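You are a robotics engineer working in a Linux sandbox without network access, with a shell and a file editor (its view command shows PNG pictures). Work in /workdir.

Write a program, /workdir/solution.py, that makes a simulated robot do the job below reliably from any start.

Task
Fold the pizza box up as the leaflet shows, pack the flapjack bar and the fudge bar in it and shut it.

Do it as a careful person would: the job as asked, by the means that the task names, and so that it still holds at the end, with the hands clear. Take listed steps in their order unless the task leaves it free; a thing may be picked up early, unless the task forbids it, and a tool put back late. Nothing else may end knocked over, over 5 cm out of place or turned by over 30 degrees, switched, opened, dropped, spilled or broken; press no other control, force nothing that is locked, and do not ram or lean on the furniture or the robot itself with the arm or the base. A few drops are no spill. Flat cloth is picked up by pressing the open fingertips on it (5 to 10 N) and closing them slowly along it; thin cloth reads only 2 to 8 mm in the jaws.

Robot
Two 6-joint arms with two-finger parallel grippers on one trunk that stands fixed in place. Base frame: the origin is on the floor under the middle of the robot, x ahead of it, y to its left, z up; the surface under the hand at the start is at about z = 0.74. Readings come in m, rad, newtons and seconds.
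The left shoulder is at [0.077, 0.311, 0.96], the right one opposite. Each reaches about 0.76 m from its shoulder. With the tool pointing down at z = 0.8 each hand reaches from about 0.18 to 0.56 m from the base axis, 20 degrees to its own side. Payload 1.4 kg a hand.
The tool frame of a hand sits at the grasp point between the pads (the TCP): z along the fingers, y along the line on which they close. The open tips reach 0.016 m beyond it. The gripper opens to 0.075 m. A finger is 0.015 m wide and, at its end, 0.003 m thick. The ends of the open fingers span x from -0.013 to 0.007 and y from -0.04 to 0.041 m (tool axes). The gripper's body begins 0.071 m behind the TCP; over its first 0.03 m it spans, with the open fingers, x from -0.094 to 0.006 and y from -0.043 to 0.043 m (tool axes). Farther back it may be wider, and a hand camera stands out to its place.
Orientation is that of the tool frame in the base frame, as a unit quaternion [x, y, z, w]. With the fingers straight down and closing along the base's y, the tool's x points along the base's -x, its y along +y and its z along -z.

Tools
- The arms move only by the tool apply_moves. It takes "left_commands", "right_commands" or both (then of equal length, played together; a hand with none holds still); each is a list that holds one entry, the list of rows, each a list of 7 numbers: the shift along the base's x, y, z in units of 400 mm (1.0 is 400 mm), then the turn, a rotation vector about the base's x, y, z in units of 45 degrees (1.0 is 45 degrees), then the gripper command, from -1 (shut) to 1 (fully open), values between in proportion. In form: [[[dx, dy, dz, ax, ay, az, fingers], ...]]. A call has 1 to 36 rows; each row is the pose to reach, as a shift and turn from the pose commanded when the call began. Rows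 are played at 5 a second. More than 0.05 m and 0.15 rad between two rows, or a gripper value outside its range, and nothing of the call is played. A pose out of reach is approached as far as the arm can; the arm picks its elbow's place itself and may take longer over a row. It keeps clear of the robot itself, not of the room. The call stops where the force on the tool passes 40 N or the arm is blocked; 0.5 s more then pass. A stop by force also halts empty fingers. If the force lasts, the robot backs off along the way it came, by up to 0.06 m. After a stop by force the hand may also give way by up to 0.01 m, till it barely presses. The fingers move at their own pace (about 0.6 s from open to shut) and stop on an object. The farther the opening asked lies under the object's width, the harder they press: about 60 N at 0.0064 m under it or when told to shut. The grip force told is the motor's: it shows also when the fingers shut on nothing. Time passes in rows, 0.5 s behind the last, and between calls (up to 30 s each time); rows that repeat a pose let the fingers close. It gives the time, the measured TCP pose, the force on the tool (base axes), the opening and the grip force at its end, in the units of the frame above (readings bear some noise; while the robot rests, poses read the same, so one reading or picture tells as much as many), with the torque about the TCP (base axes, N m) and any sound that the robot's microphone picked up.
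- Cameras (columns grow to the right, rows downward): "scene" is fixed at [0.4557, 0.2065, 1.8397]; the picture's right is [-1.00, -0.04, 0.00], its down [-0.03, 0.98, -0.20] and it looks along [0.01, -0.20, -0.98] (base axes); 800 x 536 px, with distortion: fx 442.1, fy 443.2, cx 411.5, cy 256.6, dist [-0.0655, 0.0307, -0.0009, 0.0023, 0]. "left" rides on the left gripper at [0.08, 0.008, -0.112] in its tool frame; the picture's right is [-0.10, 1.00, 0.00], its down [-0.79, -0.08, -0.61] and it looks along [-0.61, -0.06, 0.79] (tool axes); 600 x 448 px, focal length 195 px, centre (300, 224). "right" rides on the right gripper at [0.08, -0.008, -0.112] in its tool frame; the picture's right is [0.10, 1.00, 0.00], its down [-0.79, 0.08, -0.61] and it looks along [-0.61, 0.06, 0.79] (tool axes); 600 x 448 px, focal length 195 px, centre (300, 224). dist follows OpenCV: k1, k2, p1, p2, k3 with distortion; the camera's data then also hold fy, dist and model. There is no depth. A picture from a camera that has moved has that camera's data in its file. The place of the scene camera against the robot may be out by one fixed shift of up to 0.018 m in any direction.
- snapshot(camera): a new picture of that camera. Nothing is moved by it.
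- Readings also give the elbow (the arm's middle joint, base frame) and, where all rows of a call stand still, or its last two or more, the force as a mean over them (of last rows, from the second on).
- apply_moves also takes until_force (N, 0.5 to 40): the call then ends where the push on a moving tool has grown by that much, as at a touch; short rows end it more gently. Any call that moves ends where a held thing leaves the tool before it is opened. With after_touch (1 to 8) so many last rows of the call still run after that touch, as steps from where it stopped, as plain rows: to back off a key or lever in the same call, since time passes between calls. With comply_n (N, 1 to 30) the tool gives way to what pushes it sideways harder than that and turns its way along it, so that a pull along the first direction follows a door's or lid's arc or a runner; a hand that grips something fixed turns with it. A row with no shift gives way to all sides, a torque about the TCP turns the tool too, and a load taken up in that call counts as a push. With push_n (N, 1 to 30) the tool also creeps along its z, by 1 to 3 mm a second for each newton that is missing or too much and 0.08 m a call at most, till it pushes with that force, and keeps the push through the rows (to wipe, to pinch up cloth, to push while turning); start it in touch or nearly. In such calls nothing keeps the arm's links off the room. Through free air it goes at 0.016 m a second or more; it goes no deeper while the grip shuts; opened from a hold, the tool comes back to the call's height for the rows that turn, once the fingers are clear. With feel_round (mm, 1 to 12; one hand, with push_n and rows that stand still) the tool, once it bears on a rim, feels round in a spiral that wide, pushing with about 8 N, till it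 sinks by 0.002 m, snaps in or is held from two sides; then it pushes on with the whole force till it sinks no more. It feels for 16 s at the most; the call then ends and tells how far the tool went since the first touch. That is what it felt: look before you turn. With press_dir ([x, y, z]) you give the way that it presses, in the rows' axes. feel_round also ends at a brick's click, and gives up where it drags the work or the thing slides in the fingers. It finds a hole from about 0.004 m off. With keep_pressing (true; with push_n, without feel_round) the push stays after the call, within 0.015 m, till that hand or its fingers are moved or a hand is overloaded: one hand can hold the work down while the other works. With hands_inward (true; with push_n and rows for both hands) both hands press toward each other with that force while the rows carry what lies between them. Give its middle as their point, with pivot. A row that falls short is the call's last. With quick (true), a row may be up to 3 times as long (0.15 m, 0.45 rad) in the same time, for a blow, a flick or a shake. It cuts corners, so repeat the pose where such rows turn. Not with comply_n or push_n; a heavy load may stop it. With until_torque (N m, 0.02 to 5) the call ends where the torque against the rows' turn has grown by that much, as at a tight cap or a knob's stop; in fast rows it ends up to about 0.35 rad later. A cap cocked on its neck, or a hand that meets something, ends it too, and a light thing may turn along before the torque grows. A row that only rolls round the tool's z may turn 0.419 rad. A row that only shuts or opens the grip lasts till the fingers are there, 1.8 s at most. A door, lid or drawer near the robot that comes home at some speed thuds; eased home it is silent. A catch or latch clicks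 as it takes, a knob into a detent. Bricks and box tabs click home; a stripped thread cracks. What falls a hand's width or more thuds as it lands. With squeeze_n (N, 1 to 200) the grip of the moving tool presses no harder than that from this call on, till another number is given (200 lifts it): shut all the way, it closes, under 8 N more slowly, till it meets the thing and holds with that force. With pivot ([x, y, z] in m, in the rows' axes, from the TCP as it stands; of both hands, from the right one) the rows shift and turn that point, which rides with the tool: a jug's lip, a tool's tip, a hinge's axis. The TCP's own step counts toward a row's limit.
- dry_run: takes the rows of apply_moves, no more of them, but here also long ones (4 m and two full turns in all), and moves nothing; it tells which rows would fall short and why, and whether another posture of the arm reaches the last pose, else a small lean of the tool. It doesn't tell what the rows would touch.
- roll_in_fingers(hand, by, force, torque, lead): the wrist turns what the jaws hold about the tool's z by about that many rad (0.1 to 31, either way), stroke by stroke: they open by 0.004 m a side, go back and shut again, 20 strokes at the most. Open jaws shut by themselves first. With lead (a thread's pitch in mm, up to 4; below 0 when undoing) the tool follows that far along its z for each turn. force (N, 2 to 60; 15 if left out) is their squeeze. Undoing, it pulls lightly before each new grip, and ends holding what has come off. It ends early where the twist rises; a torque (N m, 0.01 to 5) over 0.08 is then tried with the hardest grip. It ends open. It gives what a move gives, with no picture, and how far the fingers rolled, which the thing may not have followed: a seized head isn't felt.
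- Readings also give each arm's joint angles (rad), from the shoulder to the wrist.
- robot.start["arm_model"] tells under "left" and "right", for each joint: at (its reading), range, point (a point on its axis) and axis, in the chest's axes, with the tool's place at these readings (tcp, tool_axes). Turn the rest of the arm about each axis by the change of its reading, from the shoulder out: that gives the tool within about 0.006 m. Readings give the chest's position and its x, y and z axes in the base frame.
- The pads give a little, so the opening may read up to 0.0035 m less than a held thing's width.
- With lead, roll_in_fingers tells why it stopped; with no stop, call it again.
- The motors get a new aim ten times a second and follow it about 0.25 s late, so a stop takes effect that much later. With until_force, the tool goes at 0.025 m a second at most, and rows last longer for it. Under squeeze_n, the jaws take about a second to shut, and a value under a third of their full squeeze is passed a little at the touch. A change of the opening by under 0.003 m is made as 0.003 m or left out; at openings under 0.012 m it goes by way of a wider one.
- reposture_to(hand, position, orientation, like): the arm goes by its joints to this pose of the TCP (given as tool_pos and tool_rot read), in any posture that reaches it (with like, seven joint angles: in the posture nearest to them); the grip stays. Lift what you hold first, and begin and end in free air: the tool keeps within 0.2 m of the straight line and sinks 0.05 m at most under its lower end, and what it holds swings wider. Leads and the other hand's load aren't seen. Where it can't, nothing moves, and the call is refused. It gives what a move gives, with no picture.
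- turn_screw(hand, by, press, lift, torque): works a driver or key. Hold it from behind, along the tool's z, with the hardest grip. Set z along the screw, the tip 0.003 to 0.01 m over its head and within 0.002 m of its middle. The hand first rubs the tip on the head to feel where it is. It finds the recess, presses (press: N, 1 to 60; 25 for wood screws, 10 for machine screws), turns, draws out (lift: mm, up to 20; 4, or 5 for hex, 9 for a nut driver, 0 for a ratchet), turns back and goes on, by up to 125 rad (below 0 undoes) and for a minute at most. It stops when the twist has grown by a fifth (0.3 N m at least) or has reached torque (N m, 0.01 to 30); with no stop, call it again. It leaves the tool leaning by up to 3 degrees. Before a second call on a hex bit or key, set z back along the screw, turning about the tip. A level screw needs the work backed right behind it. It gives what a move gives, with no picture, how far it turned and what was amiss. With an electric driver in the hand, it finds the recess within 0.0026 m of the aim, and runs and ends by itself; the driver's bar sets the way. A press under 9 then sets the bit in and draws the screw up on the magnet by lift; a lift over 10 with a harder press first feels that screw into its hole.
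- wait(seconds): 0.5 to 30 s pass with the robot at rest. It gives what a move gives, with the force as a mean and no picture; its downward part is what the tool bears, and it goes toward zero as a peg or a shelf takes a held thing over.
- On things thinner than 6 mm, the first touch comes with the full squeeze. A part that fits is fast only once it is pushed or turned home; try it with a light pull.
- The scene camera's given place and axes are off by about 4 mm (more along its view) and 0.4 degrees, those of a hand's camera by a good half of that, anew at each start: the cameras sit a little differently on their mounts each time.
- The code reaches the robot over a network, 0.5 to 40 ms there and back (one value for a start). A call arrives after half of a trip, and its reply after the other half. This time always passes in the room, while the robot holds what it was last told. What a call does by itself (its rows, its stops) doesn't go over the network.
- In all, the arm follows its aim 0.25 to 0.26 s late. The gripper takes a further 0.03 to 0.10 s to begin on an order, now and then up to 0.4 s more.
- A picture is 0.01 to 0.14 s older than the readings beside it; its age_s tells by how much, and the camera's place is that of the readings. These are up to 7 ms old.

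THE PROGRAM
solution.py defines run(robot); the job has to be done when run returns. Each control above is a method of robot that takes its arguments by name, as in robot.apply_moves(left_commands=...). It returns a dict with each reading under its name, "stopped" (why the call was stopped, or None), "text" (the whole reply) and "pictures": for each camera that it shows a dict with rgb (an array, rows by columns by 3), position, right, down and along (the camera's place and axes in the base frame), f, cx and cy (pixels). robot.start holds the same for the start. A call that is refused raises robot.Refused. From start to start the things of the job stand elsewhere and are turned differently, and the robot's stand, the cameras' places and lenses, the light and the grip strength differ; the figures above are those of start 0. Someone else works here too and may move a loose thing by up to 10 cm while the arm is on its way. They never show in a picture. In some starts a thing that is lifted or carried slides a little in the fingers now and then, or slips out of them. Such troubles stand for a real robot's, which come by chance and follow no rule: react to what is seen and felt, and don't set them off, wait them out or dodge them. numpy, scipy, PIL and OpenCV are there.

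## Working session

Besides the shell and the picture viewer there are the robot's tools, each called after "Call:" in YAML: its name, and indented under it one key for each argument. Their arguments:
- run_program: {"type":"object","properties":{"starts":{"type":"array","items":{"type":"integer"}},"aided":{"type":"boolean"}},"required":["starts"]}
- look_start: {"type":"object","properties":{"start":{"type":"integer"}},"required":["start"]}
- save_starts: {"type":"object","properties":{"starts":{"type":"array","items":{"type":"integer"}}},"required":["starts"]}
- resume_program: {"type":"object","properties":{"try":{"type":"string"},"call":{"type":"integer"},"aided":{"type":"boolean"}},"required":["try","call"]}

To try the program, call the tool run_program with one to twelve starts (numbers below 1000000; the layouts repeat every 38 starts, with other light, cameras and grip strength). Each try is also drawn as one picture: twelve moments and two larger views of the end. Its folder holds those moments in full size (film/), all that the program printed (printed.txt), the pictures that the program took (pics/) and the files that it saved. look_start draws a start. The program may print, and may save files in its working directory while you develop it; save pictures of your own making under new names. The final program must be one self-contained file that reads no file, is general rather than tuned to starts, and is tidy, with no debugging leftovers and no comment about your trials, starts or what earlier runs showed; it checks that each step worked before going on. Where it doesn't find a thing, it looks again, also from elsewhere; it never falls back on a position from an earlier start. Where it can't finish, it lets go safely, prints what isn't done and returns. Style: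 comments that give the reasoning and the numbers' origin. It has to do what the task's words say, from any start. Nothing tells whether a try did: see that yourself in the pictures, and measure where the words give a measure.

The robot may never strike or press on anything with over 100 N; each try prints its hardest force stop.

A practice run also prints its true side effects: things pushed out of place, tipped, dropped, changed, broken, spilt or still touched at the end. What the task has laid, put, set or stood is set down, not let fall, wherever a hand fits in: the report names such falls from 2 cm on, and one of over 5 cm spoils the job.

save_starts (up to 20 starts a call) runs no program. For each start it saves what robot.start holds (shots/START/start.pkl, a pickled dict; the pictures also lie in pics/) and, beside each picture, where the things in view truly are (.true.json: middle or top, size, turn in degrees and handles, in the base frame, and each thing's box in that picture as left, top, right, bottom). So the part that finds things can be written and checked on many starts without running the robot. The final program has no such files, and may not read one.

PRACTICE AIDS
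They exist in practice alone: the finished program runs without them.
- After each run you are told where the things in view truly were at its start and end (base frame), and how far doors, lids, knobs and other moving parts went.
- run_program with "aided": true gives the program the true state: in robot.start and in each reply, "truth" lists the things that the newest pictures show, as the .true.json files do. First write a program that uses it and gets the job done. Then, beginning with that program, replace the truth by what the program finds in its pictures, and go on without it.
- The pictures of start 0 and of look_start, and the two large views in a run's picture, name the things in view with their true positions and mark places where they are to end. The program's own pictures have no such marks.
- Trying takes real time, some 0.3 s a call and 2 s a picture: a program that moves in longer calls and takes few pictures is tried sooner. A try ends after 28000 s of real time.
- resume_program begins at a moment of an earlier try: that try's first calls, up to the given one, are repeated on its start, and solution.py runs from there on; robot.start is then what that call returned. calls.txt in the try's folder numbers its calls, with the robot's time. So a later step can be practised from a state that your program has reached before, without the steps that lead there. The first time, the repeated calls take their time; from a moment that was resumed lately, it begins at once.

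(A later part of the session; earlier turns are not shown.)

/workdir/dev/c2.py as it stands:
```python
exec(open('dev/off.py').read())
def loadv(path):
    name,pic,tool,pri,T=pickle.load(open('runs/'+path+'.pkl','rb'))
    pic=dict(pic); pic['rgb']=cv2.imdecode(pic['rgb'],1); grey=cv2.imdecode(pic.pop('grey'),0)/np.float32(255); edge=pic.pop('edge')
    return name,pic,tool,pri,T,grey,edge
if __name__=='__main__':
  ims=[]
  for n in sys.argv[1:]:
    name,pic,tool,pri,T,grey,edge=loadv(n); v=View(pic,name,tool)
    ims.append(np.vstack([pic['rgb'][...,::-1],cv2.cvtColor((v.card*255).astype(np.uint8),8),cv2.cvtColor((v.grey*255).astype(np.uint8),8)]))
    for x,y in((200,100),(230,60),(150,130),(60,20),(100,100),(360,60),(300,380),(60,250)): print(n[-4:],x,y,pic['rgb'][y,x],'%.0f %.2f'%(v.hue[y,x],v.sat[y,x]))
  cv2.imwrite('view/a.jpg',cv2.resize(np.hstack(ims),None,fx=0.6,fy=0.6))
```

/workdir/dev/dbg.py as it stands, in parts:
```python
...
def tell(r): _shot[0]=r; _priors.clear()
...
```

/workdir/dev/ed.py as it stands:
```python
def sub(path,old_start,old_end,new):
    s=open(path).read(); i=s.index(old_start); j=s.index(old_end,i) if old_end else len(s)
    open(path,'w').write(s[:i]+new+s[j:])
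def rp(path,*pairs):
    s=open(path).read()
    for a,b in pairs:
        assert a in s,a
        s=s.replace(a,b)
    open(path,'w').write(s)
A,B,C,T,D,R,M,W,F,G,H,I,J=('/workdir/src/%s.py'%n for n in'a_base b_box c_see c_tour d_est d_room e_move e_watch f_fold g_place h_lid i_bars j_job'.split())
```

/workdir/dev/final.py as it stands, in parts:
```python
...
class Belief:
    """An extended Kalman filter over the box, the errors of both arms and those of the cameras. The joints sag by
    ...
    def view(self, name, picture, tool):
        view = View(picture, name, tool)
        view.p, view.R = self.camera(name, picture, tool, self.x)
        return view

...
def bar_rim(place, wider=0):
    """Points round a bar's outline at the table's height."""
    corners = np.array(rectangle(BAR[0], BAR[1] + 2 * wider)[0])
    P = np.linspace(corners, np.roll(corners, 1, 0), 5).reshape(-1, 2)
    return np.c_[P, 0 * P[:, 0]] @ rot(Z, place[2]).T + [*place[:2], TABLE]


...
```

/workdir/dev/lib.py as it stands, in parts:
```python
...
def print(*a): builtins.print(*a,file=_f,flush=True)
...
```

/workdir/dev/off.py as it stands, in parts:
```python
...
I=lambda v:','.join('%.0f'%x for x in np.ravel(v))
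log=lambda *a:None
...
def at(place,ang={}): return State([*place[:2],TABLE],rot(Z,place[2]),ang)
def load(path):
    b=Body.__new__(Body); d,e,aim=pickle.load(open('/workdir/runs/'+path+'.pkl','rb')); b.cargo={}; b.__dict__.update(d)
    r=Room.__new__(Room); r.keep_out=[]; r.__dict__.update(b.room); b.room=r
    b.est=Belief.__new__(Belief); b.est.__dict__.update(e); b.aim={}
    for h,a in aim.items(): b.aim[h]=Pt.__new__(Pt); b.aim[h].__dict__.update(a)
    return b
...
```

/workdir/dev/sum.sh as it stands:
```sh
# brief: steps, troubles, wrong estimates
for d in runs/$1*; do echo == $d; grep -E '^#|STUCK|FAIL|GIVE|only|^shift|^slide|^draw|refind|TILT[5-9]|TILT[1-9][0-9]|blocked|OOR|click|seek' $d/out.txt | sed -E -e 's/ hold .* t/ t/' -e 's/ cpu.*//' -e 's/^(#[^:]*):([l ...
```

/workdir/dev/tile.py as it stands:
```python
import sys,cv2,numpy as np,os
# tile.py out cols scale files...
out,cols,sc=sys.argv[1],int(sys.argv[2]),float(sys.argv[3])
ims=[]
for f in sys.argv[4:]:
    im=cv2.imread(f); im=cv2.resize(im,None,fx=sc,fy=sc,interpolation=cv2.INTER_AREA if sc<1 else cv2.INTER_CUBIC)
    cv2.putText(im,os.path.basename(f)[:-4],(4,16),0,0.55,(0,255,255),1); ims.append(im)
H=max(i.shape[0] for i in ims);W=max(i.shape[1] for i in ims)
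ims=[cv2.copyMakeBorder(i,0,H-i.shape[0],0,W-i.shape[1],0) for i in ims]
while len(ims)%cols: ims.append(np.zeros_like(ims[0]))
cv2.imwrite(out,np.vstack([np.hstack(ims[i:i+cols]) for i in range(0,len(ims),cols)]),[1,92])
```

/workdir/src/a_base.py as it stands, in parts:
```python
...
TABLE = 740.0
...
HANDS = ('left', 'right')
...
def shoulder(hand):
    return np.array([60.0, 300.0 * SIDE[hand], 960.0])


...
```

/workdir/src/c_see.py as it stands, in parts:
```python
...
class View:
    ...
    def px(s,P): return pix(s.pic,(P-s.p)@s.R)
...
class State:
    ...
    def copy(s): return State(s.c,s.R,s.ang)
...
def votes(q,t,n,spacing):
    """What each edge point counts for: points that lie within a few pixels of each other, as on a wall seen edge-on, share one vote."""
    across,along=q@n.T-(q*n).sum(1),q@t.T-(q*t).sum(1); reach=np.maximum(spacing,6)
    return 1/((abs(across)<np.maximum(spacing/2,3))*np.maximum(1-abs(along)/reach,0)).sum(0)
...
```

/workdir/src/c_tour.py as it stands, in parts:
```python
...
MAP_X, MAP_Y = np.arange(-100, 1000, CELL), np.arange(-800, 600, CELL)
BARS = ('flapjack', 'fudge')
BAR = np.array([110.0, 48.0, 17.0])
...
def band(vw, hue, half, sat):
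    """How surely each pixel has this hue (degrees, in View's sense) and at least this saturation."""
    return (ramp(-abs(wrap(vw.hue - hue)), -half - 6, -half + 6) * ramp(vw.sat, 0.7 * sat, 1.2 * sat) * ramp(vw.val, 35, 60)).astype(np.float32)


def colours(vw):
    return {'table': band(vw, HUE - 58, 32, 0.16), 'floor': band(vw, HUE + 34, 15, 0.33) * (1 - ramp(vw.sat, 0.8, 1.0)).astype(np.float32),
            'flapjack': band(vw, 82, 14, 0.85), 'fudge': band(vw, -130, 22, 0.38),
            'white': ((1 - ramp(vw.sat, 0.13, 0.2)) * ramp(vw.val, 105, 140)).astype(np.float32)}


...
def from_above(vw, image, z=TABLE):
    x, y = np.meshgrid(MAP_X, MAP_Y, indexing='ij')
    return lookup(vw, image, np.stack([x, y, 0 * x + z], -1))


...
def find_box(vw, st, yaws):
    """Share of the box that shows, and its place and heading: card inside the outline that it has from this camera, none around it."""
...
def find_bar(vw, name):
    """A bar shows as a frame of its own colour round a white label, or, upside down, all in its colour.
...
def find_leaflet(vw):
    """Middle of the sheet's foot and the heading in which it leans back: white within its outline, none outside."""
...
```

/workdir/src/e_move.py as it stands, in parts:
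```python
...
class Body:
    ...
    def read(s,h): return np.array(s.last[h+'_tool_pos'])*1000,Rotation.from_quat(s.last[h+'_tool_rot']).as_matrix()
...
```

```bash
cd /workdir && python3 - <<'E'
exec(open('/workdir/dev/ed.py').read())
rp(C,("HUE=25.\n","""HUE=25.
TINTS=np.array([(-0.10,0.24),(0.18,0.37),(0.07,0.11)])
def cast_votes(rgb):
    \"\"\"For each colour cast from -0.25 to 0.25 in both log ratios, how much of the picture then has the table's, the card's or a grey tint.\"\"\"
    im=cv2.GaussianBlur(rgb.astype(np.float32),(0,0),1.5)[::2,::2]+4; L=np.log(im[(im.max(-1)>35)&(im.max(-1)<245)])
    counts=np.histogram2d(L[:,0]-L[:,1],L[:,1]-L[:,2],160,[(-0.8,0.8)]*2)[0]; counts=np.sqrt(cv2.GaussianBlur(counts,(0,0),2.5))
    return sum(counts[i-25:i+26,j-25:j+26] for i,j in np.round(TINTS*100+80).astype(int))
def balanced(rgb,votes):
    \"\"\"The picture without the cast that has most votes. Burnt-out whites have no cast to begin with.\"\"\"
    red,green=(np.array(np.unravel_index(votes.argmax(),votes.shape))-24.5)/100
    return np.where(rgb.min(-1,keepdims=True)>245,rgb,np.minimum(rgb*np.exp([-red,0,green])+0.5,255)).astype(np.uint8)
"""))
rp(M,("""r=s.robot.snapshot(camera=name); tell(r)
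        vw=s.est.view(name,r['pictures'][name],None""","""r=s.robot.snapshot(camera=name); tell(r)
        pic=r['pictures'][name]; s.casts[name]+=cast_votes(pic['rgb'])
        vw=s.est.view(name,{**pic,'rgb':balanced(pic['rgb'],s.casts[name])},None"""),
 ("s.tries=Counter(); s.setbacks=Counter();","s.casts=dict.fromkeys(('scene',*HANDS),0); s.tries=Counter(); s.setbacks=Counter();"))
rp('/workdir/dev/dbg.py',("b.overloads=0; b.back_folded","b.overloads=0; b.casts=dict.fromkeys(('scene',*HANDS),0); b.back_folded"))
E
cat > dev/t60.py <<'E'
exec(open('dev/off.py').read())
import re
seen={}
for d in sorted(glob.glob('runs/*_start*')):
    k=int(d.split('start')[1])
    if glob.glob(d+'/pics/003_scene.png'): seen[k]=d
out=[]
for k,d in sorted(seen.items()):
    if k%2!=int(sys.argv[1]): continue
    pic=json.load(open(d+'/pics/003_scene.json')); rgb=cv2.imread(d+'/pics/003_scene.png')[...,::-1]
    row=[]
    for im in(rgb,balanced(rgb,cast_votes(rgb))):
        vw=View({**pic,'rgb':im},'scene',None)
        row.append([find_box(vw,at((400,-130,0)),np.arange(0,360,8)),find_leaflet(vw),*[find_bar(vw,n) for n in BARS]])
    row=np.array(row); dd=abs(row[0]-row[1]); dd[2:,3]=abs((dd[2:,3]+90)%180-90)
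    print(k,' '.join('%.2f>%.2f'%tuple(row[:,i,0]) for i in range(4)),'' if dd[:,1:].max()<9 else I(dd[:,1:]),flush=True)
E
cat runs/099_start65/pics/003_scene.json | head -c 600; (python3 dev/t60.py 0 > /tmp/a0 2>&1 & python3 dev/t60.py 1 > /tmp/a1 2>&1; wait); sort -n /tmp/a0 /tmp/a1
```

```text
{"position": [0.4805, 0.712, 1.3418], "right": [-1.0, 0.0034, 0.0], "down": [0.002, 0.5741, -0.8188], "along": [-0.0028, -0.8188, -0.5741], "f": 695.6, "cx": 411.5, "cy": 256.6, "fy": 697.5, "dist": [-0.0655, 0.0307, -0.0009, 0.0023, 0], "model": "radial", "age_s": 0.121}0 0.96>0.96 1.69>1.67 0.57>0.59 0.69>0.74 
1 0.76>0.77 2.00>2.01 0.56>0.57 0.56>0.56 
2 0.89>0.90 1.97>1.93 0.57>0.60 0.64>0.57 
3 0.96>0.96 1.72>1.73 0.64>0.64 0.58>0.62 
4 0.92>0.92 1.87>1.87 0.75>0.76 0.71>0.70 
5 0.95>0.95 1.75>1.76 0.74>0.74 0.64>0.66 
6 0.95>0.96 1.89>1.87 0.40>0.42 0.50>0.47 
8 0.93>0.94 1.48>1.42 0.58>0.61 0.74>0.66 
9 0.85>0.86 1.92>1.92 0.61>0.65 0.73>0.64 
10 0.95>0.95 1.66>1.68 0.67>0.67 0.72>0.69 
11 0.91>0.91 1.75>1.73 0.67>0.67 0.71>0.73 
12 0.87>0.87 1.49>1.48 0.65>0.69 0.76>0.68 
13 0.84>0.84 1.71>1.69 0.64>0.66 0.75>0.70 
14 0.88>0.91 1.32>1.88 0.70>0.65 0.24>0.26 
15 0.88>0.88 1.81>1.97 0.63>0.60 0.33>0.47 
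16 0.86>0.85 2.04>2.03 0.54>0.54 0.52>0.51 
17 0.94>0.94 1.76>1.78 0.53>0.52 0.53>0.51 
18 0.79>0.79 1.57>1.52 0.72>0.73 0.70>0.65 
19 0.88>0.89 1.63>1.65 0.65>0.69 0.72>0.63 
20 0.89>0.89 2.00>1.98 0.59>0.59 0.64>0.63 
21 0.84>0.84 1.93>1.92 0.68>0.68 0.61>0.62 
22 0.78>0.78 1.68>1.70 0.66>0.65 0.63>0.63 
23 0.80>0.80 1.71>1.65 0.72>0.75 0.74>0.65 
24 0.63>0.62 1.85>1.86 0.65>0.64 0.56>0.56 
25 0.88>0.88 1.76>1.79 0.63>0.60 0.43>0.46 
26 0.84>0.84 1.83>1.82 0.58>0.59 0.53>0.58 
27 0.89>0.93 1.30>1.52 0.73>0.70 0.58>0.67 
28 0.91>0.92 1.36>1.56 0.65>0.62 0.52>0.62 
29 0.97>0.97 1.60>1.54 0.43>0.46 0.61>0.62 
30 0.73>0.74 1.46>1.40 0.64>0.66 0.70>0.67 
31 0.89>0.89 1.59>1.56 0.69>0.70 0.69>0.67 
32 0.81>0.81 1.84>1.88 0.71>0.71 0.63>0.61 
33 0.83>0.83 1.99>2.04 0.58>0.58 0.52>0.58 
34 0.78>0.78 1.70>1.68 0.80>0.80 0.65>0.64 
35 0.86>0.86 1.93>1.96 0.59>0.59 0.63>0.61 
36 0.51>0.52 1.39>1.76 0.63>0.62 0.55>0.58 
37 0.88>0.90 1.88>1.87 0.55>0.60 0.73>0.61 
39 0.94>0.95 1.65>1.58 0.58>0.60 0.57>0.62 
40 0.90>0.90 1.75>1.78 0.65>0.64 0.57>0.58 
41 0.90>0.90 1.84>1.85 0.56>0.59 0.69>0.62 
42 0.94>0.94 1.80>1.81 0.70>0.70 0.52>0.54 
43 0.84>0.84 1.95>2.01 0.68>0.67 0.55>0.59 
44 0.96>0.97 1.78>1.75 0.50>0.52 0.59>0.52 
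46 0.94>0.94 1.39>1.39 0.58>0.58 0.59>0.59 
47 0.85>0.86 1.88>1.90 0.65>0.67 0.66>0.56 
48 0.92>0.94 1.34>1.40 0.75>0.70 0.61>0.67 
49 0.92>0.94 1.76>1.73 0.64>0.67 0.73>0.66 
50 0.54>0.54 1.45>1.42 0.00>0.00 0.42>0.42 0,0,0,1,0,0,0,120,0,0,0,0
51 0.80>0.81 1.42>1.42 0.68>0.68 0.76>0.76 
52 0.65>0.65 1.92>2.05 0.62>0.61 0.58>0.60 
53 0.86>0.86 1.63>1.71 0.60>0.60 0.62>0.51 
54 0.93>0.95 1.65>1.88 0.60>0.54 0.45>0.54 
55 0.87>0.87 2.08>2.09 0.65>0.65 0.66>0.63 
56 0.77>0.77 1.87>1.90 0.65>0.66 0.61>0.64 
57 0.85>0.85 1.63>1.61 0.62>0.66 0.56>0.38 
60 0.71>0.72 1.85>2.01 0.59>0.60 0.65>0.60 
61 0.78>0.79 1.56>1.58 0.68>0.67 0.61>0.59 
62 0.61>0.61 2.02>2.01 0.45>0.48 0.56>0.51 
63 0.87>0.87 1.70>1.70 0.50>0.53 0.58>0.50 
64 0.92>0.95 1.49>1.71 0.00>0.00 0.61>0.67 
65 0.75>0.79 1.58>1.54 0.67>0.67 0.69>0.66 
66 0.94>0.94 1.44>1.46 0.64>0.65 0.61>0.63 
67 0.68>0.71 1.52>1.57 0.36>0.38 0.61>0.51 
68 0.77>0.77 1.47>1.48 0.72>0.71 0.72>0.71 
69 0.87>0.87 1.64>1.66 0.68>0.69 0.75>0.71 
70 0.80>0.81 1.77>1.89 0.58>0.54 0.45>0.51 
71 0.89>0.89 1.87>1.79 0.67>0.69 0.75>0.72 
72 0.81>0.81 1.80>1.81 0.72>0.72 0.59>0.59 
73 0.94>0.93 1.78>1.74 0.52>0.54 0.59>0.58 
74 0.54>0.55 1.69>1.79 0.70>0.68 0.53>0.57 
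75 0.82>0.82 1.93>1.94 0.57>0.56 0.53>0.53 
```

```bash
cd /workdir && cat > dev/t61.py <<'E'
exec(open('dev/off.py').read())
seen={}
for d in sorted(glob.glob('runs/*_start*')):
    k=int(d.split('start')[1])
    if glob.glob(d+'/pics/003_scene.png'): seen[k]=d
T=[]
for k in (57,14,15,37,53,67,25,6,9,63,70,29):
    d=seen[k]; pic=json.load(open(d+'/pics/003_scene.json')); rgb=cv2.imread(d+'/pics/003_scene.png')[...,::-1]; col=[]
    for im in(rgb,balanced(rgb,cast_votes(rgb))):
        vw=View({**pic,'rgb':im},'scene',None); s,*pl=find_bar(vw,'fudge'); x,y=vw.px(np.array([*pl[:2],755.])).astype(int); sl=np.s_[max(y-25,0):y+25,max(x-35,0):x+35]
        C=colours(vw); m=C['fudge'][sl]>0.3
        print(k,'%.2f'%s,I(np.percentile(vw.hue[sl][m],[10,50,90])),np.round(np.percentile(vw.sat[sl][m],[10,50,90])*100),I(np.percentile(vw.val[sl][m],[10,50,90])),end=' | ')
        col+=[cv2.resize(i,(140,100),interpolation=0) for i in(im[sl][...,::-1],np.dstack([C['fudge'][sl],C['white'][sl],0*C['white'][sl]]).__mul__(255).astype(np.uint8))]
    T.append(np.vstack(col)); print()
cv2.imwrite('view/a.png',np.hstack(T))
E
python3 dev/t61.py
```

```text
57 0.56 -132,-129,-122 [36. 44. 55.] 145,176,189 | 57 0.38 -129,-127,-123 [35. 42. 49.] 149,169,179 | 
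14 0.24 -145,-142,-138 [39. 49. 53.] 103,130,139 | 14 0.26 -139,-136,-131 [38. 54. 61.] 102,130,144 | 
15 0.33 -136,-134,-132 [34. 37. 44.] 159,175,184 | 15 0.47 -134,-132,-128 [35. 39. 48.] 154,173,186 | 
37 0.73 -132,-130,-120 [39. 51. 63.] 107,143,168 | 37 0.61 -131,-129,-121 [36. 45. 56.] 108,137,159 | 
53 0.62 -138,-135,-132 [36. 46. 52.] 141,189,205 | 53 0.51 -129,-127,-123 [37. 43. 48.] 130,177,189 | 
67 0.61 -136,-133,-124 [38. 62. 75.] 88,128,150 | 67 0.51 -134,-131,-122 [37. 54. 67.] 80,115,133 | 
25 0.43 -139,-134,-130 [36. 42. 49.] 124,162,175 | 25 0.46 -135,-131,-126 [36. 42. 49.] 122,160,172 | 
6 0.50 -131,-129,-122 [35. 45. 53.] 146,177,191 | 6 0.47 -130,-128,-123 [36. 44. 51.] 147,177,188 | 
9 0.73 -137,-133,-123 [39. 57. 68.] 106,156,177 | 9 0.64 -135,-132,-125 [37. 51. 59.] 104,148,163 | 
63 0.58 -137,-132,-125 [35. 47. 59.] 117,149,164 | 63 0.50 -135,-131,-125 [36. 45. 55.] 118,147,158 | 
70 0.45 -139,-136,-132 [37. 44. 51.] 111,155,170 | 70 0.51 -134,-131,-125 [36. 47. 54.] 109,151,169 | 
29 0.61 -133,-130,-123 [40. 60. 69.] 77,109,119 | 29 0.62 -138,-135,-130 [40. 61. 70.] 81,115,126 | 
```

View /workdir/view/a.png

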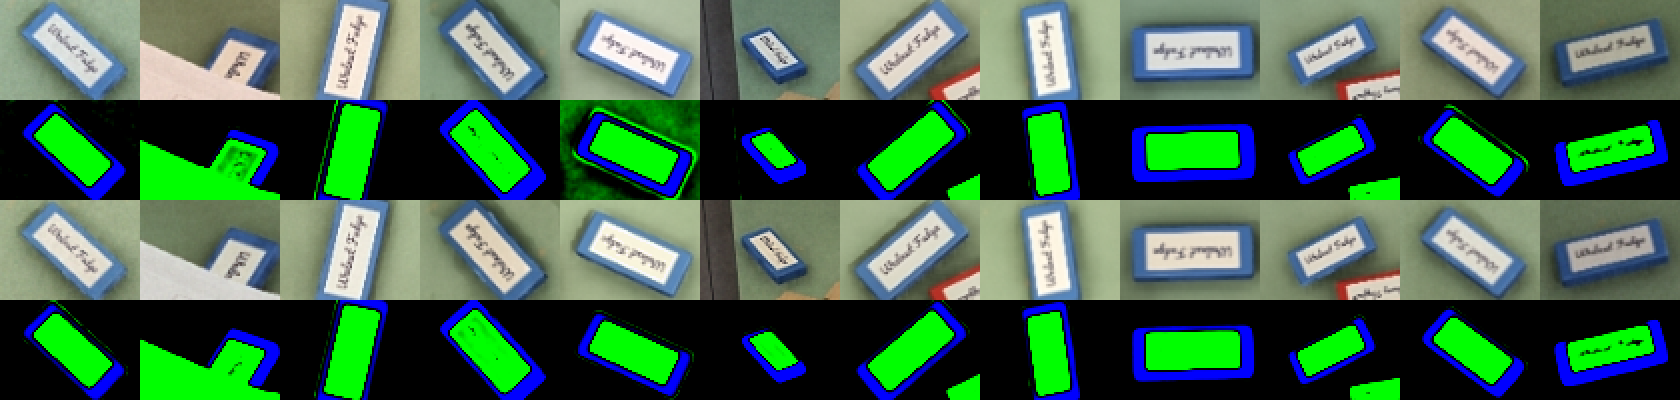

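```bash
cd /workdir && cat > dev/t62.py <<'E'
exec(open('dev/off.py').read())
seen={}
for d in sorted(glob.glob('runs/*_start*')):
    k=int(d.split('start')[1])
    if glob.glob(d+'/pics/003_scene.png'): seen[k]=d
c0=colours; out=[]
for k,d in sorted(seen.items()):
    pic=json.load(open(d+'/pics/003_scene.json')); rgb=cv2.imread(d+'/pics/003_scene.png')[...,::-1]; vw=View({**pic,'rgb':balanced(rgb,cast_votes(rgb))},'scene',None); row=[]
    for s1,s2 in((0.38,0.85),(0.3,0.75),(0.24,0.65)):
        colours=lambda vw:{**c0(vw),'fudge':band(vw,-130,22,s1),'flapjack':band(vw,82,14,s2)}
        row.append([find_bar(vw,n) for n in BARS])
    out.append(row)
out=np.array(out); np.set_printoptions(precision=2)
for j in range(2):
    print(BARS[j]); 
    for i in range(3): print(np.percentile(out[:,i,j,0],[3,5,10,25,50,90]),(np.linalg.norm(out[:,i,j,1:3]-out[:,0,j,1:3],axis=1)>9).sum())
E
python3 dev/t62.py
```

```text
flapjack
[0.39 0.44 0.52 0.59 0.64 0.71] 0
[0.41 0.51 0.58 0.63 0.68 0.75] 1
[0.43 0.55 0.64 0.67 0.71 0.77] 1
fudge
[0.42 0.46 0.51 0.56 0.61 0.7 ] 0
[0.57 0.58 0.62 0.67 0.7  0.76] 1
[0.6  0.64 0.68 0.73 0.76 0.8 ] 1
```

```bash
cd /workdir && python3 - <<'E'
exec(open('/workdir/dev/ed.py').read())
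rp(T,("band(vw, 82, 14, 0.85), 'fudge': band(vw, -130, 22, 0.38)","band(vw, 82, 14, 0.78), 'fudge': band(vw, -130, 22, 0.3)"))
E
cat > dev/t63.py <<'E'
exec(open('dev/c2.py').read().split('if __name__')[0])
c1=colours
def c0(vw): return {**c1(vw),'fudge':band(vw,-130,22,0.38),'flapjack':band(vw,82,14,0.85)}
rows=[]
for k in range(64,76):
    fs=sorted(glob.glob('runs/099_start%d/v*.pkl'%k)); votes={}
    for i,f in enumerate(fs):
        name,pic,tool,pri,T,grey,edge=loadv(f[5:-4])
        if name=='scene': continue
        votes[name]=votes.get(name,0)+cast_votes(pic['rgb'])
        if i%8 and i<len(fs)-12: continue
        est=Belief.__new__(Belief); est.x=pri[0][0] if pri else None
        if est.x is None: continue
        colours=c0; a=[find_bar(est.view(name,pic,tool),n) for n in BARS]
        colours=c1; c=[find_bar(est.view(name,{**pic,'rgb':balanced(pic['rgb'],votes[name])},tool),n) for n in BARS]
        for j in range(2):
            rows.append((a[j][0],c[j][0],np.hypot(a[j][1]-c[j][1],a[j][2]-c[j][2])))
            if c[j][0]>0.2 and rows[-1][2]>12 or a[j][0]-c[j][0]>0.15: print(f,BARS[j],'%.2f'%a[j][0],I(a[j][1:]),'%.2f'%c[j][0],I(c[j][1:]),flush=True)
rows=np.array(rows); np.set_printoptions(precision=2); m=rows[:,0]>0.3; print(len(rows),m.sum(),rows[m].mean(0),np.percentile(rows[m,2],[50,90,99]))
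E
timeout 560 python3 dev/t63.py
```

```text
runs/099_start64/v108.pkl fudge 0.22 664,112,128 0.35 952,496,62
runs/099_start64/v109.pkl fudge 0.23 664,112,128 0.32 952,480,40
runs/099_start64/v111.pkl fudge 0.29 612,192,102 0.33 940,488,46
runs/099_start64/v116.pkl fudge 0.04 460,16,-4 0.34 948,496,62
runs/099_start64/v117.pkl fudge 0.17 460,20,6 0.34 948,468,34
runs/099_start65/v038.pkl flapjack 0.29 688,320,102 0.30 720,304,30
runs/099_start65/v044.pkl fudge 0.23 616,196,116 0.22 652,184,30
runs/099_start66/v041.pkl flapjack 0.20 588,208,52 0.21 580,196,52
runs/099_start66/v113.pkl fudge 0.45 464,72,90 0.43 500,72,90
runs/099_start67/v081.pkl fudge 0.19 648,-240,100 0.38 712,-184,14
runs/099_start67/v122.pkl fudge 0.20 708,-200,0 0.21 712,-188,0
runs/099_start70/v131.pkl fudge 0.40 528,36,0 0.34 488,8,96
runs/099_start72/v110.pkl fudge 0.26 696,-84,60 0.27 712,-108,0
runs/099_start72/v111.pkl flapjack 0.27 648,196,90 0.30 664,192,64
runs/099_start73/v073.pkl fudge 0.00 952,384,46 0.24 980,432,58
runs/099_start73/v094.pkl fudge 0.00 980,412,56 0.25 992,436,60
runs/099_start73/v095.pkl fudge 0.01 944,308,120 0.25 984,420,60
runs/099_start73/v097.pkl fudge 0.00 952,332,154 0.21 976,432,56
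runs/099_start73/v098.pkl fudge 0.00 968,404,46 0.24 984,424,58
runs/099_start73/v100.pkl fudge 0.43 520,48,0 0.42 612,44,-2
runs/099_start73/v103.pkl fudge 0.14 464,28,6 0.22 972,396,18
runs/099_start75/v097.pkl flapjack 0.19 472,208,0 0.20 472,228,0
runs/099_start75/v109.pkl fudge 0.33 656,208,64 0.33 956,504,62
runs/099_start75/v111.pkl fudge 0.30 644,192,64 0.38 960,520,66
runs/099_start75/v116.pkl fudge 0.32 452,12,-4 0.38 936,480,54
runs/099_start75/v117.pkl fudge 0.18 448,4,-6 0.42 948,464,34
542 207 [0.47 0.49 7.12] [ 0.    4.   89.49]
```

```bash
cd /workdir && ls runs/099_start75/v117* runs/099_start64/v108* runs/099_start70/v131* runs/099_start66/v113* runs/099_start67/v081*; python3 dev/tile.py view/a.jpg 3 0.7 runs/099_start75/v117*.jpg runs/099_start64/v108*.jpg runs/099_start70/v131*.jpg runs/099_start66/v113*.jpg runs/099_start67/v081*.jpg runs/099_start73/v100*.jpg
```

```text
runs/099_start64/v108.pkl
runs/099_start64/v108_right.jpg
runs/099_start66/v113.pkl
runs/099_start66/v113_right.jpg
runs/099_start67/v081.pkl
runs/099_start67/v081_right.jpg
runs/099_start70/v131.pkl
runs/099_start70/v131_left.jpg
runs/099_start75/v117.pkl
runs/099_start75/v117_left.jpg
```

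View /workdir/view/a.jpg

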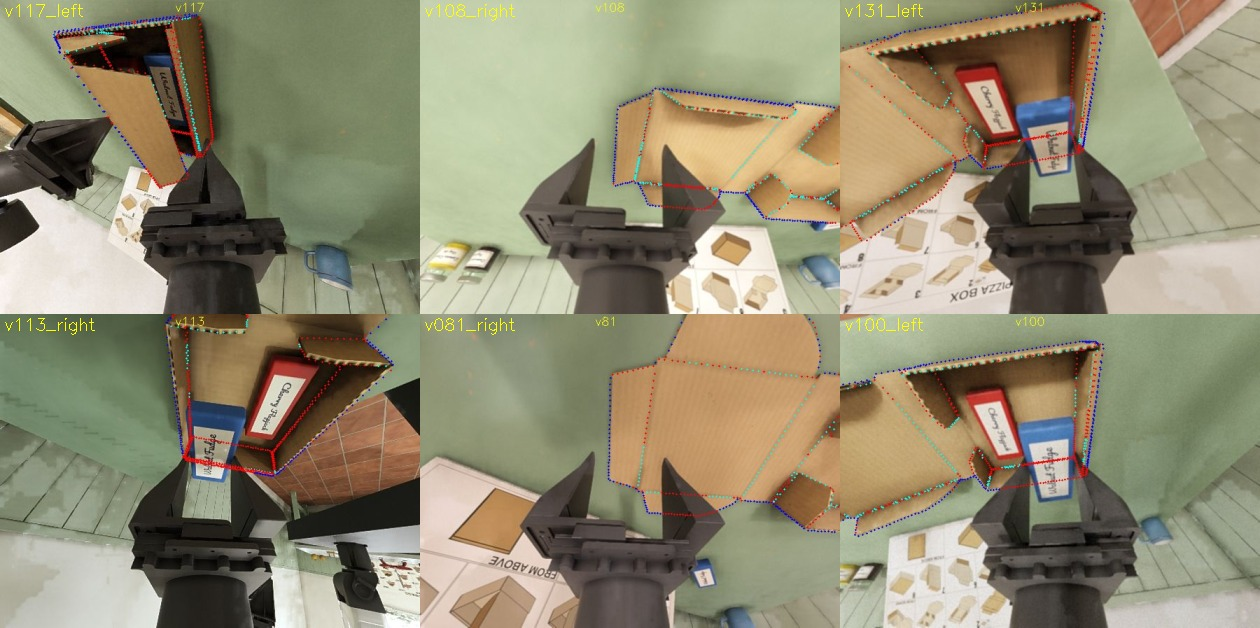

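```bash
cd /workdir && cat > dev/t64.py <<'E'
exec(open('dev/off.py').read())
seen={}
for d in sorted(glob.glob('runs/*_start*')):
    k=int(d.split('start')[1])
    if glob.glob(d+'/pics/003_scene.png'): seen[k]=d
far=lambda p:min(np.hypot(p[0]-60,p[1]-300),np.hypot(p[0]-60,p[1]+300))
for k,d in sorted(seen.items()):
    pic=json.load(open(d+'/pics/003_scene.json')); rgb=cv2.imread(d+'/pics/003_scene.png')[...,::-1]; rgb=balanced(rgb,cast_votes(rgb)); vw=View({**pic,'rgb':rgb},'scene',None); im=rgb.copy(); F=[]
    for n in BARS:
        s,*pl=find_bar(vw,n); F.append(far(pl)); P=(bar_rim([0,0,pl[2]],15)-[0,0,TABLE])*[1.3,1.3,0]+[*pl[:2],750]; cv2.fillConvexPoly(im,cv2.convexHull(vw.px(P).astype(np.int32)),(0,0,0))
    vw=View({**pic,'rgb':im},'scene',None); r=[find_bar(vw,n) for n in BARS]
    print(k,I(F),*['%s %.2f %s far %.0f;'%(n,x[0],I(x[1:]),far(x[1:])) for n,x in zip(BARS,r) if x[0]>0.2],end=' | ')
E
python3 dev/t64.py
```

```text
0 513,553 | 1 355,526 | 2 546,668 | 3 568,677 | 4 596,636 | 5 412,580 fudge 0.24 948,436,152 far 898; | 6 414,443 | 8 626,642 | 9 522,647 | 10 546,718 | 11 477,619 | 12 541,615 | 13 425,692 | 14 465,462 | 15 557,480 | 16 247,541 | 17 348,534 | 18 453,571 | 19 536,657 | 20 374,464 | 21 562,714 | 22 568,491 | 23 506,597 | 24 466,649 | 25 448,534 | 26 396,537 fudge 0.23 944,428,140 far 893; | 27 574,674 | 28 524,632 | 29 404,657 | 30 401,548 | 31 578,677 | 32 460,633 | 33 536,646 | 34 557,581 | 35 433,496 | 36 471,535 | 37 431,556 | 39 368,534 fudge 0.24 892,376,144 far 835; | 40 535,658 | 41 570,679 | 42 588,629 | 43 410,578 | 44 414,446 | 46 615,634 | 47 517,643 | 48 541,713 | 49 470,614 | 50 159,650 | 51 438,705 | 52 465,463 fudge 0.21 840,492,60 far 803; | 53 574,499 | 54 256,553 | 55 345,526 | 56 453,568 | 57 551,671 | 60 571,489 |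 61 512,608 | 62 466,649 | 63 462,547 | 64 525,538 | 65 570,671 | 66 528,641 | 67 385,637 | 68 397,550 | 69 566,659 | 70 477,647 | 71 539,647 | 72 558,583 | 73 430,492 fudge 0.32 972,436,80 far 922; | 74 470,533 | 75 428,548 | 
```

```bash
cd /workdir && python3 - <<'E'
exec(open('/workdir/dev/ed.py').read())
rp(T,("""SHEET = np.array([420.0, 135.0, 265.0])
""","""SHEET = np.array([420.0, 135.0, 265.0])
IN_REACH = np.hypot(*np.meshgrid(MAP_X - shoulder('left')[0], abs(MAP_Y) - shoulder('left')[1], indexing='ij')) < 830
"""),("own, white = (from_above(vw, C[k], TABLE + BAR[2]) for k in (name, 'white'))","own, white = (from_above(vw, C[k], TABLE + BAR[2]) * IN_REACH for k in (name, 'white'))"))
E
grep -n -A60 '^#clear away' runs/099_start72/out.txt | head -50 | cut -c1-150; echo ......; grep -n -A200 '^#pack the' runs/099_start72/out.txt | cut -c1-150 | head -110
```

```text
9:#clear away the flapjack 0  t32 cpu5
10-clear 8 left 584,120,58 100/7 636,184,-20 0 1,0,-34,-7
11-bar 0.53 584,116,64 584,120,58 
12-    down l 403,-141,15 e 0,0,0 F 0,0,1 w75/0 | 
13-    grip l 404,-141,15 e 1,0,0 F 0,7,1 w48/8 | 
14-lack 2
15-    set l 488,-151,13 e 0,3,1 F -1,3,3 w48/8 | 
16-bar 0.50 -8,4,174 
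17-@2 63.0
18:#clear away the flapjack 0  t63 cpu15
19-@3 67.3
20:#clear away the fudge 0  t67 cpu15
21-clear 7 right 604,-92,20 131/19 632,-119,-17 96 1,0,-33,0
22-bar 0.44 588,-96,20 604,-92,20 
23-    down r 216,-246,9 e -4,2,-3 F 1,-1,0 w75/0 | 
24-    grip r 220,-246,10 e -1,1,-2 F 2,-1,1 w48/4 | 
25-lack 2
26-    set r 218,-292,7 e -2,3,-2 F 1,0,2 w48/3 | 
27-bar 0.48 -4,-1,179 
28-@4 88.7
29:#clear away the fudge 0  t89 cpu20
30-clear 7 right 628,-120,162 98/12 705,-105,216 26 -1,0,-46,0
31-bar 0.33 616,-116,162 628,-120,162 
32-    down r 214,-287,9 e -2,1,-3 F -1,1,1 w75/0 | 
33-    grip r 214,-287,8 e -3,1,-4 F 1,0,1 w48/4 | 
34-lack 2
35-    set r 263,-349,3 e -4,4,-6 F -4,5,1 w48/3 | 
36-bar 0.32 -1,-3,-178 
37-seek fudge 0.62 712,-96,40 
38-@5 121.3
39:#clear away the fudge 0  t121 cpu25
40-@6 121.3
41-pinch side- only -2
42-  places 1 best 13
43-slide 267,-170,61 -> 320,-155,61 12 right -66,-1,-17,7,20
44-  v6r  0.93/148 ~ 
45-    on r -69,0,2 e -3,3,-1 F 0,0,8 w0/42 | 
46-    dragged r -24,-48,2 e 3,-6,-2 F -2,3,3 w0/42 | 
47-  v7r  0.92/176 ~B305,-160,62 
48-@7 133.9
49-#pinch side- 13:r,-1,19,0  t134 cpu29
50-  v8r  0.91/129 ~ 
51-    catch r 20,-105,-6 e 1,5,-5 F 3,-4,21 w57/13 | 
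52-    d5 50,44,56 r 24,-76,-7 e 5,6,-2 F -1,2,28 w50/4 | 
53-  v9r  0.92/88 ~side-=17 
54-    d17 70,37,58 r 22,-66,-5 e 3,4,-2 F -1,1,25 w50/6 | 
55-  v10r  0.92/135 ~side-=32 B298,-157,63 
56-    d23 145,46,16 r 24,-63,-5 e 5,1,-1 F 1,1,21 w8/7 | 
57-  v11r  0.90/120 ~side-=75 
58-@8 174.7
......
393:#pack the flapjack 0  t1396 cpu395
394-pack -2,-2,-4,-2 -2,-34,360 8 left -1,-1,-25,-6
395-bar 0.53 636,192,158 628,188,154 
396-    down l 199,-176,16 e 0,0,2 F 0,-1,2 w75/0 | 
397-    grip l 199,-177,14 e 0,0,0 F 0,4,0 w48/3 | 
398-lack 17
399-  v120l  0.79/127 ~ 
400-    set l -1,-31,17 e 2,3,3 F 0,0,3 w49/3 | 
401-bar 0.66 -2,-3,0 
402-@39 1427.7
403:#pack the fudge 0  t1428 cpu398
404-pack -18 -2,34,180 -15 right 1,-1,-55,3
405-tow 8 right 595,-86,69 1,-9,-46,-3
406-bar 0.42 708,-108,38 712,-96,40 
407-    down r -90,-277,14 e 2,0,0 F 1,-2,2 w75/0 | 
408-    grip r -88,-281,22 e 4,-5,9 F -3,6,1 w29/0 | 
409-lack 0
410-bar 0.42 125,-22,-29 
411-seek fudge 0.63 720,-100,40 
412-@40 1459.8
413:#pack the fudge 0  t1460 cpu402
414-pack -18 -2,34,180 -15 right 1,1,-55,-3
415-tow 8 right 598,-83,74 1,-17,-44,-9
416-bar 0.46 712,-112,40 720,-100,40 
417-    down r -100,-279,21 e 1,-3,5 F 2,-5,2 w75/0 | 
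418-    grip r -98,-283,26 e 3,-7,10 F -2,5,1 w30/0 | 
419-lack 0
420-bar 0.38 178,-21,-34 
421-seek fudge 0.61 780,-92,40 
422-@41 1486.0
423:#pack the fudge 0  t1486 cpu407
424-pack -52 -2,34,180 -45 right 1,-8,-60,-12
425-tow -inf
426-draw -15 right 5,-18,71,7,61,-2,-112
427-bar 0.54 776,-92,40 780,-92,40 
428-    on r -68,-348,28 e 9,-7,14 F -2,5,5 w0/40 | 
429-    dragged r -13,-312,18 e -7,-11,4 F 0,-6,0 w0/41 | 
430-seek fudge 0.61 780,-92,40 
431-  v121l  0.84/138 ~ 
432-@42 1518.9
433:#pack the fudge 0  t1519 cpu410
434-pack -52 -2,34,180 -45 right 1,-8,-60,-12
435-STUCK no hand can take the fudge bar to the box
436-@43 1518.9
437:#pack the fudge 0  t1519 cpu410
438-pack -52 -2,34,180 -45 right 1,-8,-60,-12
439-STUCK no hand can take the fudge bar to the box
440-GIVE UP pack the fudge
```

```bash
cd /workdir && grep -n -A200 '^#pack the' runs/099_start74/out.txt | cut -c1-150 | head -90; sh dev/sum.sh 099_start74 110; sh dev/sum.sh 099_start70 110;  grep -n -A30 '^#pack the fudge' runs/099_start70/out.txt | cut -c1-120 | head -50
```

```text
393:#pack the flapjack 0  t1440 cpu319
394-pack -7,-7,-8,-7 -2,-34,360 -8 left -1,-1,-3,-2
395-tow -inf
396-draw -2 left 7,-30,60,0,15,-18,107
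397-bar 0.59 556,224,162 548,224,160 
398-    on l 158,-24,5 e -3,8,-2 F -2,6,2 w0/42 | 
399-    dragged l 107,1,6 e 6,-3,-1 F 3,-2,0 w0/42 | 
400-seek flapjack 0.58 532,184,174 
401-  v131l  0.60/117 ~B472,88,77 
402-@41 1476.1
403:#pack the flapjack 0  t1476 cpu325
404-pack 7,7,8,7 -36,0,270 8 left -1,6,-18,0
405-bar 0.58 532,188,174 532,184,174 
406-    down l 110,-30,12 e -1,0,1 F -1,0,2 w75/0 | 
407-    grip l 109,-30,12 e -2,-1,1 F 0,1,2 w58/7 | 
408-lack 2
409-bar 0.35 65,143,-173 
410-seek flapjack 0.38 524,192,174 
411-seek flapjack 0.38 524,192,-6 
412-seek flapjack 0.09 528,180,6 
413-seek flapjack 0.00 -100,-800,184 
414-seek flapjack 0.00 -100,-800,184 
415-STUCK the flapjack bar was not found
416-@42 1535.4
417:#pack the flapjack 0  t1535 cpu332
418-pack 5,5,5,5 -36,0,270 4 left -1,1,-20,0
419-bar 0.51 520,196,174 532,188,174 
420-    down l 115,-18,13 e -2,3,1 F 0,7,3 w75/0 | 
421-    grip l 114,-22,13 e -3,-1,1 F 0,-1,3 w56/7 | 
422-lack 2
423-bar 0.61 65,143,7 
424-@43 1556.1
425:#pack the flapjack 0  t1556 cpu335
426-pack -1,-1,-2,-2 -2,34,180 -3 left -1,0,-15,-1
427-bar 0.53 528,200,174 528,196,174 
428-    down l 122,-28,13 e -1,0,1 F 1,2,2 w75/0 | 
429-    grip l 118,-29,13 e -4,0,2 F 1,-3,0 w56/10 | 
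430-lack 2
431-bar 0.34 90,106,-83 
432-seek flapjack 0.36 528,200,-6 
433-seek flapjack 0.35 528,200,-6 
434-seek flapjack 0.04 528,188,26 
435-seek flapjack 0.20 532,200,174 
436-seek flapjack 0.00 -100,-800,184 
437-STUCK the flapjack bar was not found
438-@44 1605.2
439:#pack the flapjack 0  t1605 cpu342
440-pack -5,-5,-5,-7 -2,34,180 -6 left -1,1,-24,0
441-bar 0.60 528,204,-6 528,200,174 
442-    down l 124,-25,13 e -2,2,1 F 0,1,2 w75/0 | 
443-    grip l 121,-27,12 e -5,0,1 F 1,-2,4 w57/7 | 
444-lack 1
445-bar 0.35 86,114,-83 
446-seek flapjack 0.37 524,204,-6 
447-seek flapjack 0.36 524,204,-6 
448-seek flapjack 0.02 536,164,64 
449-seek flapjack 0.00 -100,-800,184 
450-seek flapjack 0.00 -100,-800,184 
451-STUCK the flapjack bar was not found
452-GIVE UP pack the flapjack
== runs/099_start74
#clear away the flapjack 0 t39;#clear away the flapjack 0 t63;#clear away the flapjack 0 t89;#clear away the fudge 0 t94;seek fudge 0.60 656,260,138 ;#clear away the fudge 0 t126;pinch side- only -7;slide 253,-117,42 -> 320,-110,42 12 right -65,0,-20,17,-53;#pinch side- 8r t140;pinch side+ only -10;shift 284,-108,43 -> 410,-50,60;#pinch side+ 12r t201;#crease side+ 15l t240;#crease side+ 14l t265;#crease side- 15r t281;turn bear+ only -2;shift 421,-66,58 -> 440,-20,38;#crease side+ 15l t370;#turn bear+ 5r t403;#turn bear- 9r t456;#turn fear+ 12l t489;turn fear- only -6;shift 436,-21,37 -> 395,-20,52;turn fear- only 4;shift 395,-17,52 -> 380,-35,68;#turn fear- 10l t620;#lift inner 12l t663;#lift inner 11l t754;#true side+ 11r t811;#true side- 14r t832;#true side- 14r t858;roll the front only 2;shift 420,-58,70 -> 425,-95,45;#roll the front 8l t900;click, click;lift the flap only -14;shift 423,-91,47 -> 440,85,75;#lift the flap 3r t1008;#fold the back 9r t1038;#lay the lid back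 14r t1077;pinch wing+ only 0;shift 441,79,74 -> 470,100,68;#pinch wing+ 8r t1112;#pinch wing- 11r t1190;#pinch wing- 13r t1280;#crease wing+ 7l t1300;#crease wing- 10r t1332;#pinch flap 9r t1362;#raise the lid 6r t1402;#pack the flapjack 0 t1440;draw -2 left 7,-30,60,0,15,-18,107;seek flapjack 0.58 532,184,174 ;#pack the flapjack 0 t1476;seek flapjack 0.38 524,192,174 ;seek flapjack 0.38 524,192,-6 ;seek flapjack 0.09 528,180,6 ;2x seek flapjack 0.00 -100,-800,184 ;STUCK the flapjack bar was not found;#pack the flapjack 0 t1535;#pack the flapjack 0 t1556;seek flapjack 0.36 528,200,-6 ;seek flapjack 0.35 528,200,-6 ;seek flapjack 0.04 528,188,26 ;seek flapjack 0.20 532,200,174 ;seek flapjack 0.00 -100,-800,184 ;STUCK the flapjack bar was not found;#pack the flapjack 0 t1605;seek flapjack 0.37 524,204,-6 ;seek flapjack 0.36 524,204,-6 ;seek flapjack 0.02 536,164,64 ;2x seek flapjack 0.00 -100,-800,184 ;STUCK the flapjack bar was not found;GIVE UP pack the flapjack;
Not done: "pack the flapjack" and the steps after it.
== runs/099_start70
#clear away the flapjack 0 t40;#clear away the flapjack 0 t68;#clear away the fudge 0 t72;#pinch side+ 13r t72;#pinch side- 12r t116;#crease side+ 15l t161;#crease side- 15r t197;#crease side- 15r t225;#turn bear+ 6l t266;turn bear- only 0;shift 401,-107,15 -> 425,-50,68;#turn bear- 10r t381;#turn fear+ 11l t428;turn fear- only 1;shift 421,-51,67 -> 410,-80,82;#turn fear- 10l t512;#lift inner 11l t551;#true side+ 10l t594;#true side- 14r t631;#true side- 11r t658;roll the front only 6;shift 417,-92,86 -> 395,-125,60;#true side+ 15l t710;#roll the front 12l t734;click, click;#lift the flap 9r t805;#fold the back 11r t832;#fold the back 9r t870; v81r FAIL 0.00/0 ~back=3 flap=29 ;STUCK the box is not as expected;2x OOR left posture;OOR left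 joint 4;refind 0.93 428,-168,52 {'back': (-2, 8), 'lid': (-5, 5), 'flap': (12, 45)};#lay the lid back 14r t943;#true bear- 12r t965;#true bear+ 10r t995;pinch wing+ only -16;shift 427,-165,53 -> 515,25,52;#pinch wing+ 11r t1052;#pinch wing+ 7r t1100;#pinch wing- 13r t1143;#crease wing+ 12l t1184;#crease wing- 14r t1212;#crease wing- 13r t1241;pinch flap only -10;shift 511,25,53 -> 455,-20,90;#pinch flap 12r t1282;#raise the lid 7r t1301;#pack the flapjack 0 t1344;#pack the fudge 0 t1379;#pack the fudge 0 t1394;seek fudge 0.46 592,188,166 ;#pack the fudge 0 t1417;#shut the lid 13r t1440;#check the lid 0 t1496;
The box is folded, packed and shut.
375:#pack the fudge 0  t1379 cpu257
376-pack 4 32,0,90 8 left -1,0,-42,-9
377-bar 0.44 668,112,166 672,116,174 
378-    down l 142,-207,14 e 1,1,-2 F 0,-1,3 w75/0 | 
379-    grip l 141,-208,16 e 0,0,0 F 1,3,1 w29/0 | 
380-lack 9
381-bar 0.55 171,30,-12 
382-@40 1394.0
383:#pack the fudge 0  t1394 cpu259
384-pack -9 32,0,90 -5 left -1,-2,-34,9
385-tow 9 left 588,193,168 -1,32,-28,7
386-bar 0.29 624,36,166 628,40,166 
387-    down l 68,-135,15 e -2,0,1 F 1,1,2 w75/0 | 
388-    grip l 70,-136,14 e 0,-1,-1 F 1,3,1 w48/9 | 
389-lack 0
390-    set l 222,-95,14 e -2,-2,3 F 0,2,3 w48/7 | 
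391-bar 0.41 4,-5,-2 
392-seek fudge 0.46 592,188,166 
393-@41 1417.3
394:#pack the fudge 0  t1417 cpu265
395-pack 6 32,0,90 8 left -1,0,-18,-6
396-bar 0.52 592,188,166 592,188,166 
397-    down l 215,-127,15 e 1,1,1 F 1,5,2 w75/0 | 
398-    grip l 214,-126,13 e 0,2,-1 F 2,7,2 w48/7 | 
399-lack 17
400-  v131l  0.63/135 ~ 
401-    set l 33,3,16 e 1,3,3 F 0,0,4 w48/7 | 
402-bar 0.53 4,1,-178 
403-@42 1440.2
404-#shut the lid 13:r,-1,0,-20,-40 hold 89,0,52,19,-13,42 t1440 cpu269
405-  v132l  0.74/145 ~ 
406-    hold l 92,3,52 e 4,3,-2 F 2,2,18 w3/2 | 
407-  v133r  0.89/41 ~ 
408-    under r -282,1,64 e 1,1,-2 F -2,-4,-2 w0/43 | 
409-    40 r -248,0,110 e 4,0,2 F -2,-2,-2 w0/42 | 
410-    70 r -158,0,170 e 0,0,-2 F -2,3,-2 w0/42 | 
411-    110 r -67,-1,137 e -2,-1,1 F -2,0,2 w0/43 | 
412-    130.0 r -43,-2,116 e -1,-2,0 F -3,2,1 w0/42 | 
413-    154 r -21,-1,91 e -1,-1,1 F -2,-2,2 w0/42 | 
414-tuck 13:1,0,-11
415-  v134l  0.72/122 ~back=90 lid=63 flap=55 
416-    on l 111,0,95 e 1,-1,-1 F 0,-1,0 w0/42 | 
417-    0.5 l 85,2,79 e -1,2,-1 F 4,6,2 w0/42 | 
418-    1 l 62,2,71 e 1,2,-2 F 5,5,0 w0/42 | 
419-    set l 62,3,71 e 1,2,-2 F 4,5,-2 w0/42 | 
420-    in l 75,2,63 e 0,9,-5 F 3,2,-2 w0/43 | 
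421-    in r -11,-5,69 e 0,-7,0 F -3,0,8 w0/42 | 
422-    deeper8 9 r -11,-5,64 e -1,-7,1 F -4,0,9 w0/43 | 
423-    home r -12,-4,50 e -2,-6,-3 F -2,1,11 w0/42 | 
424-@43 1496.0
```

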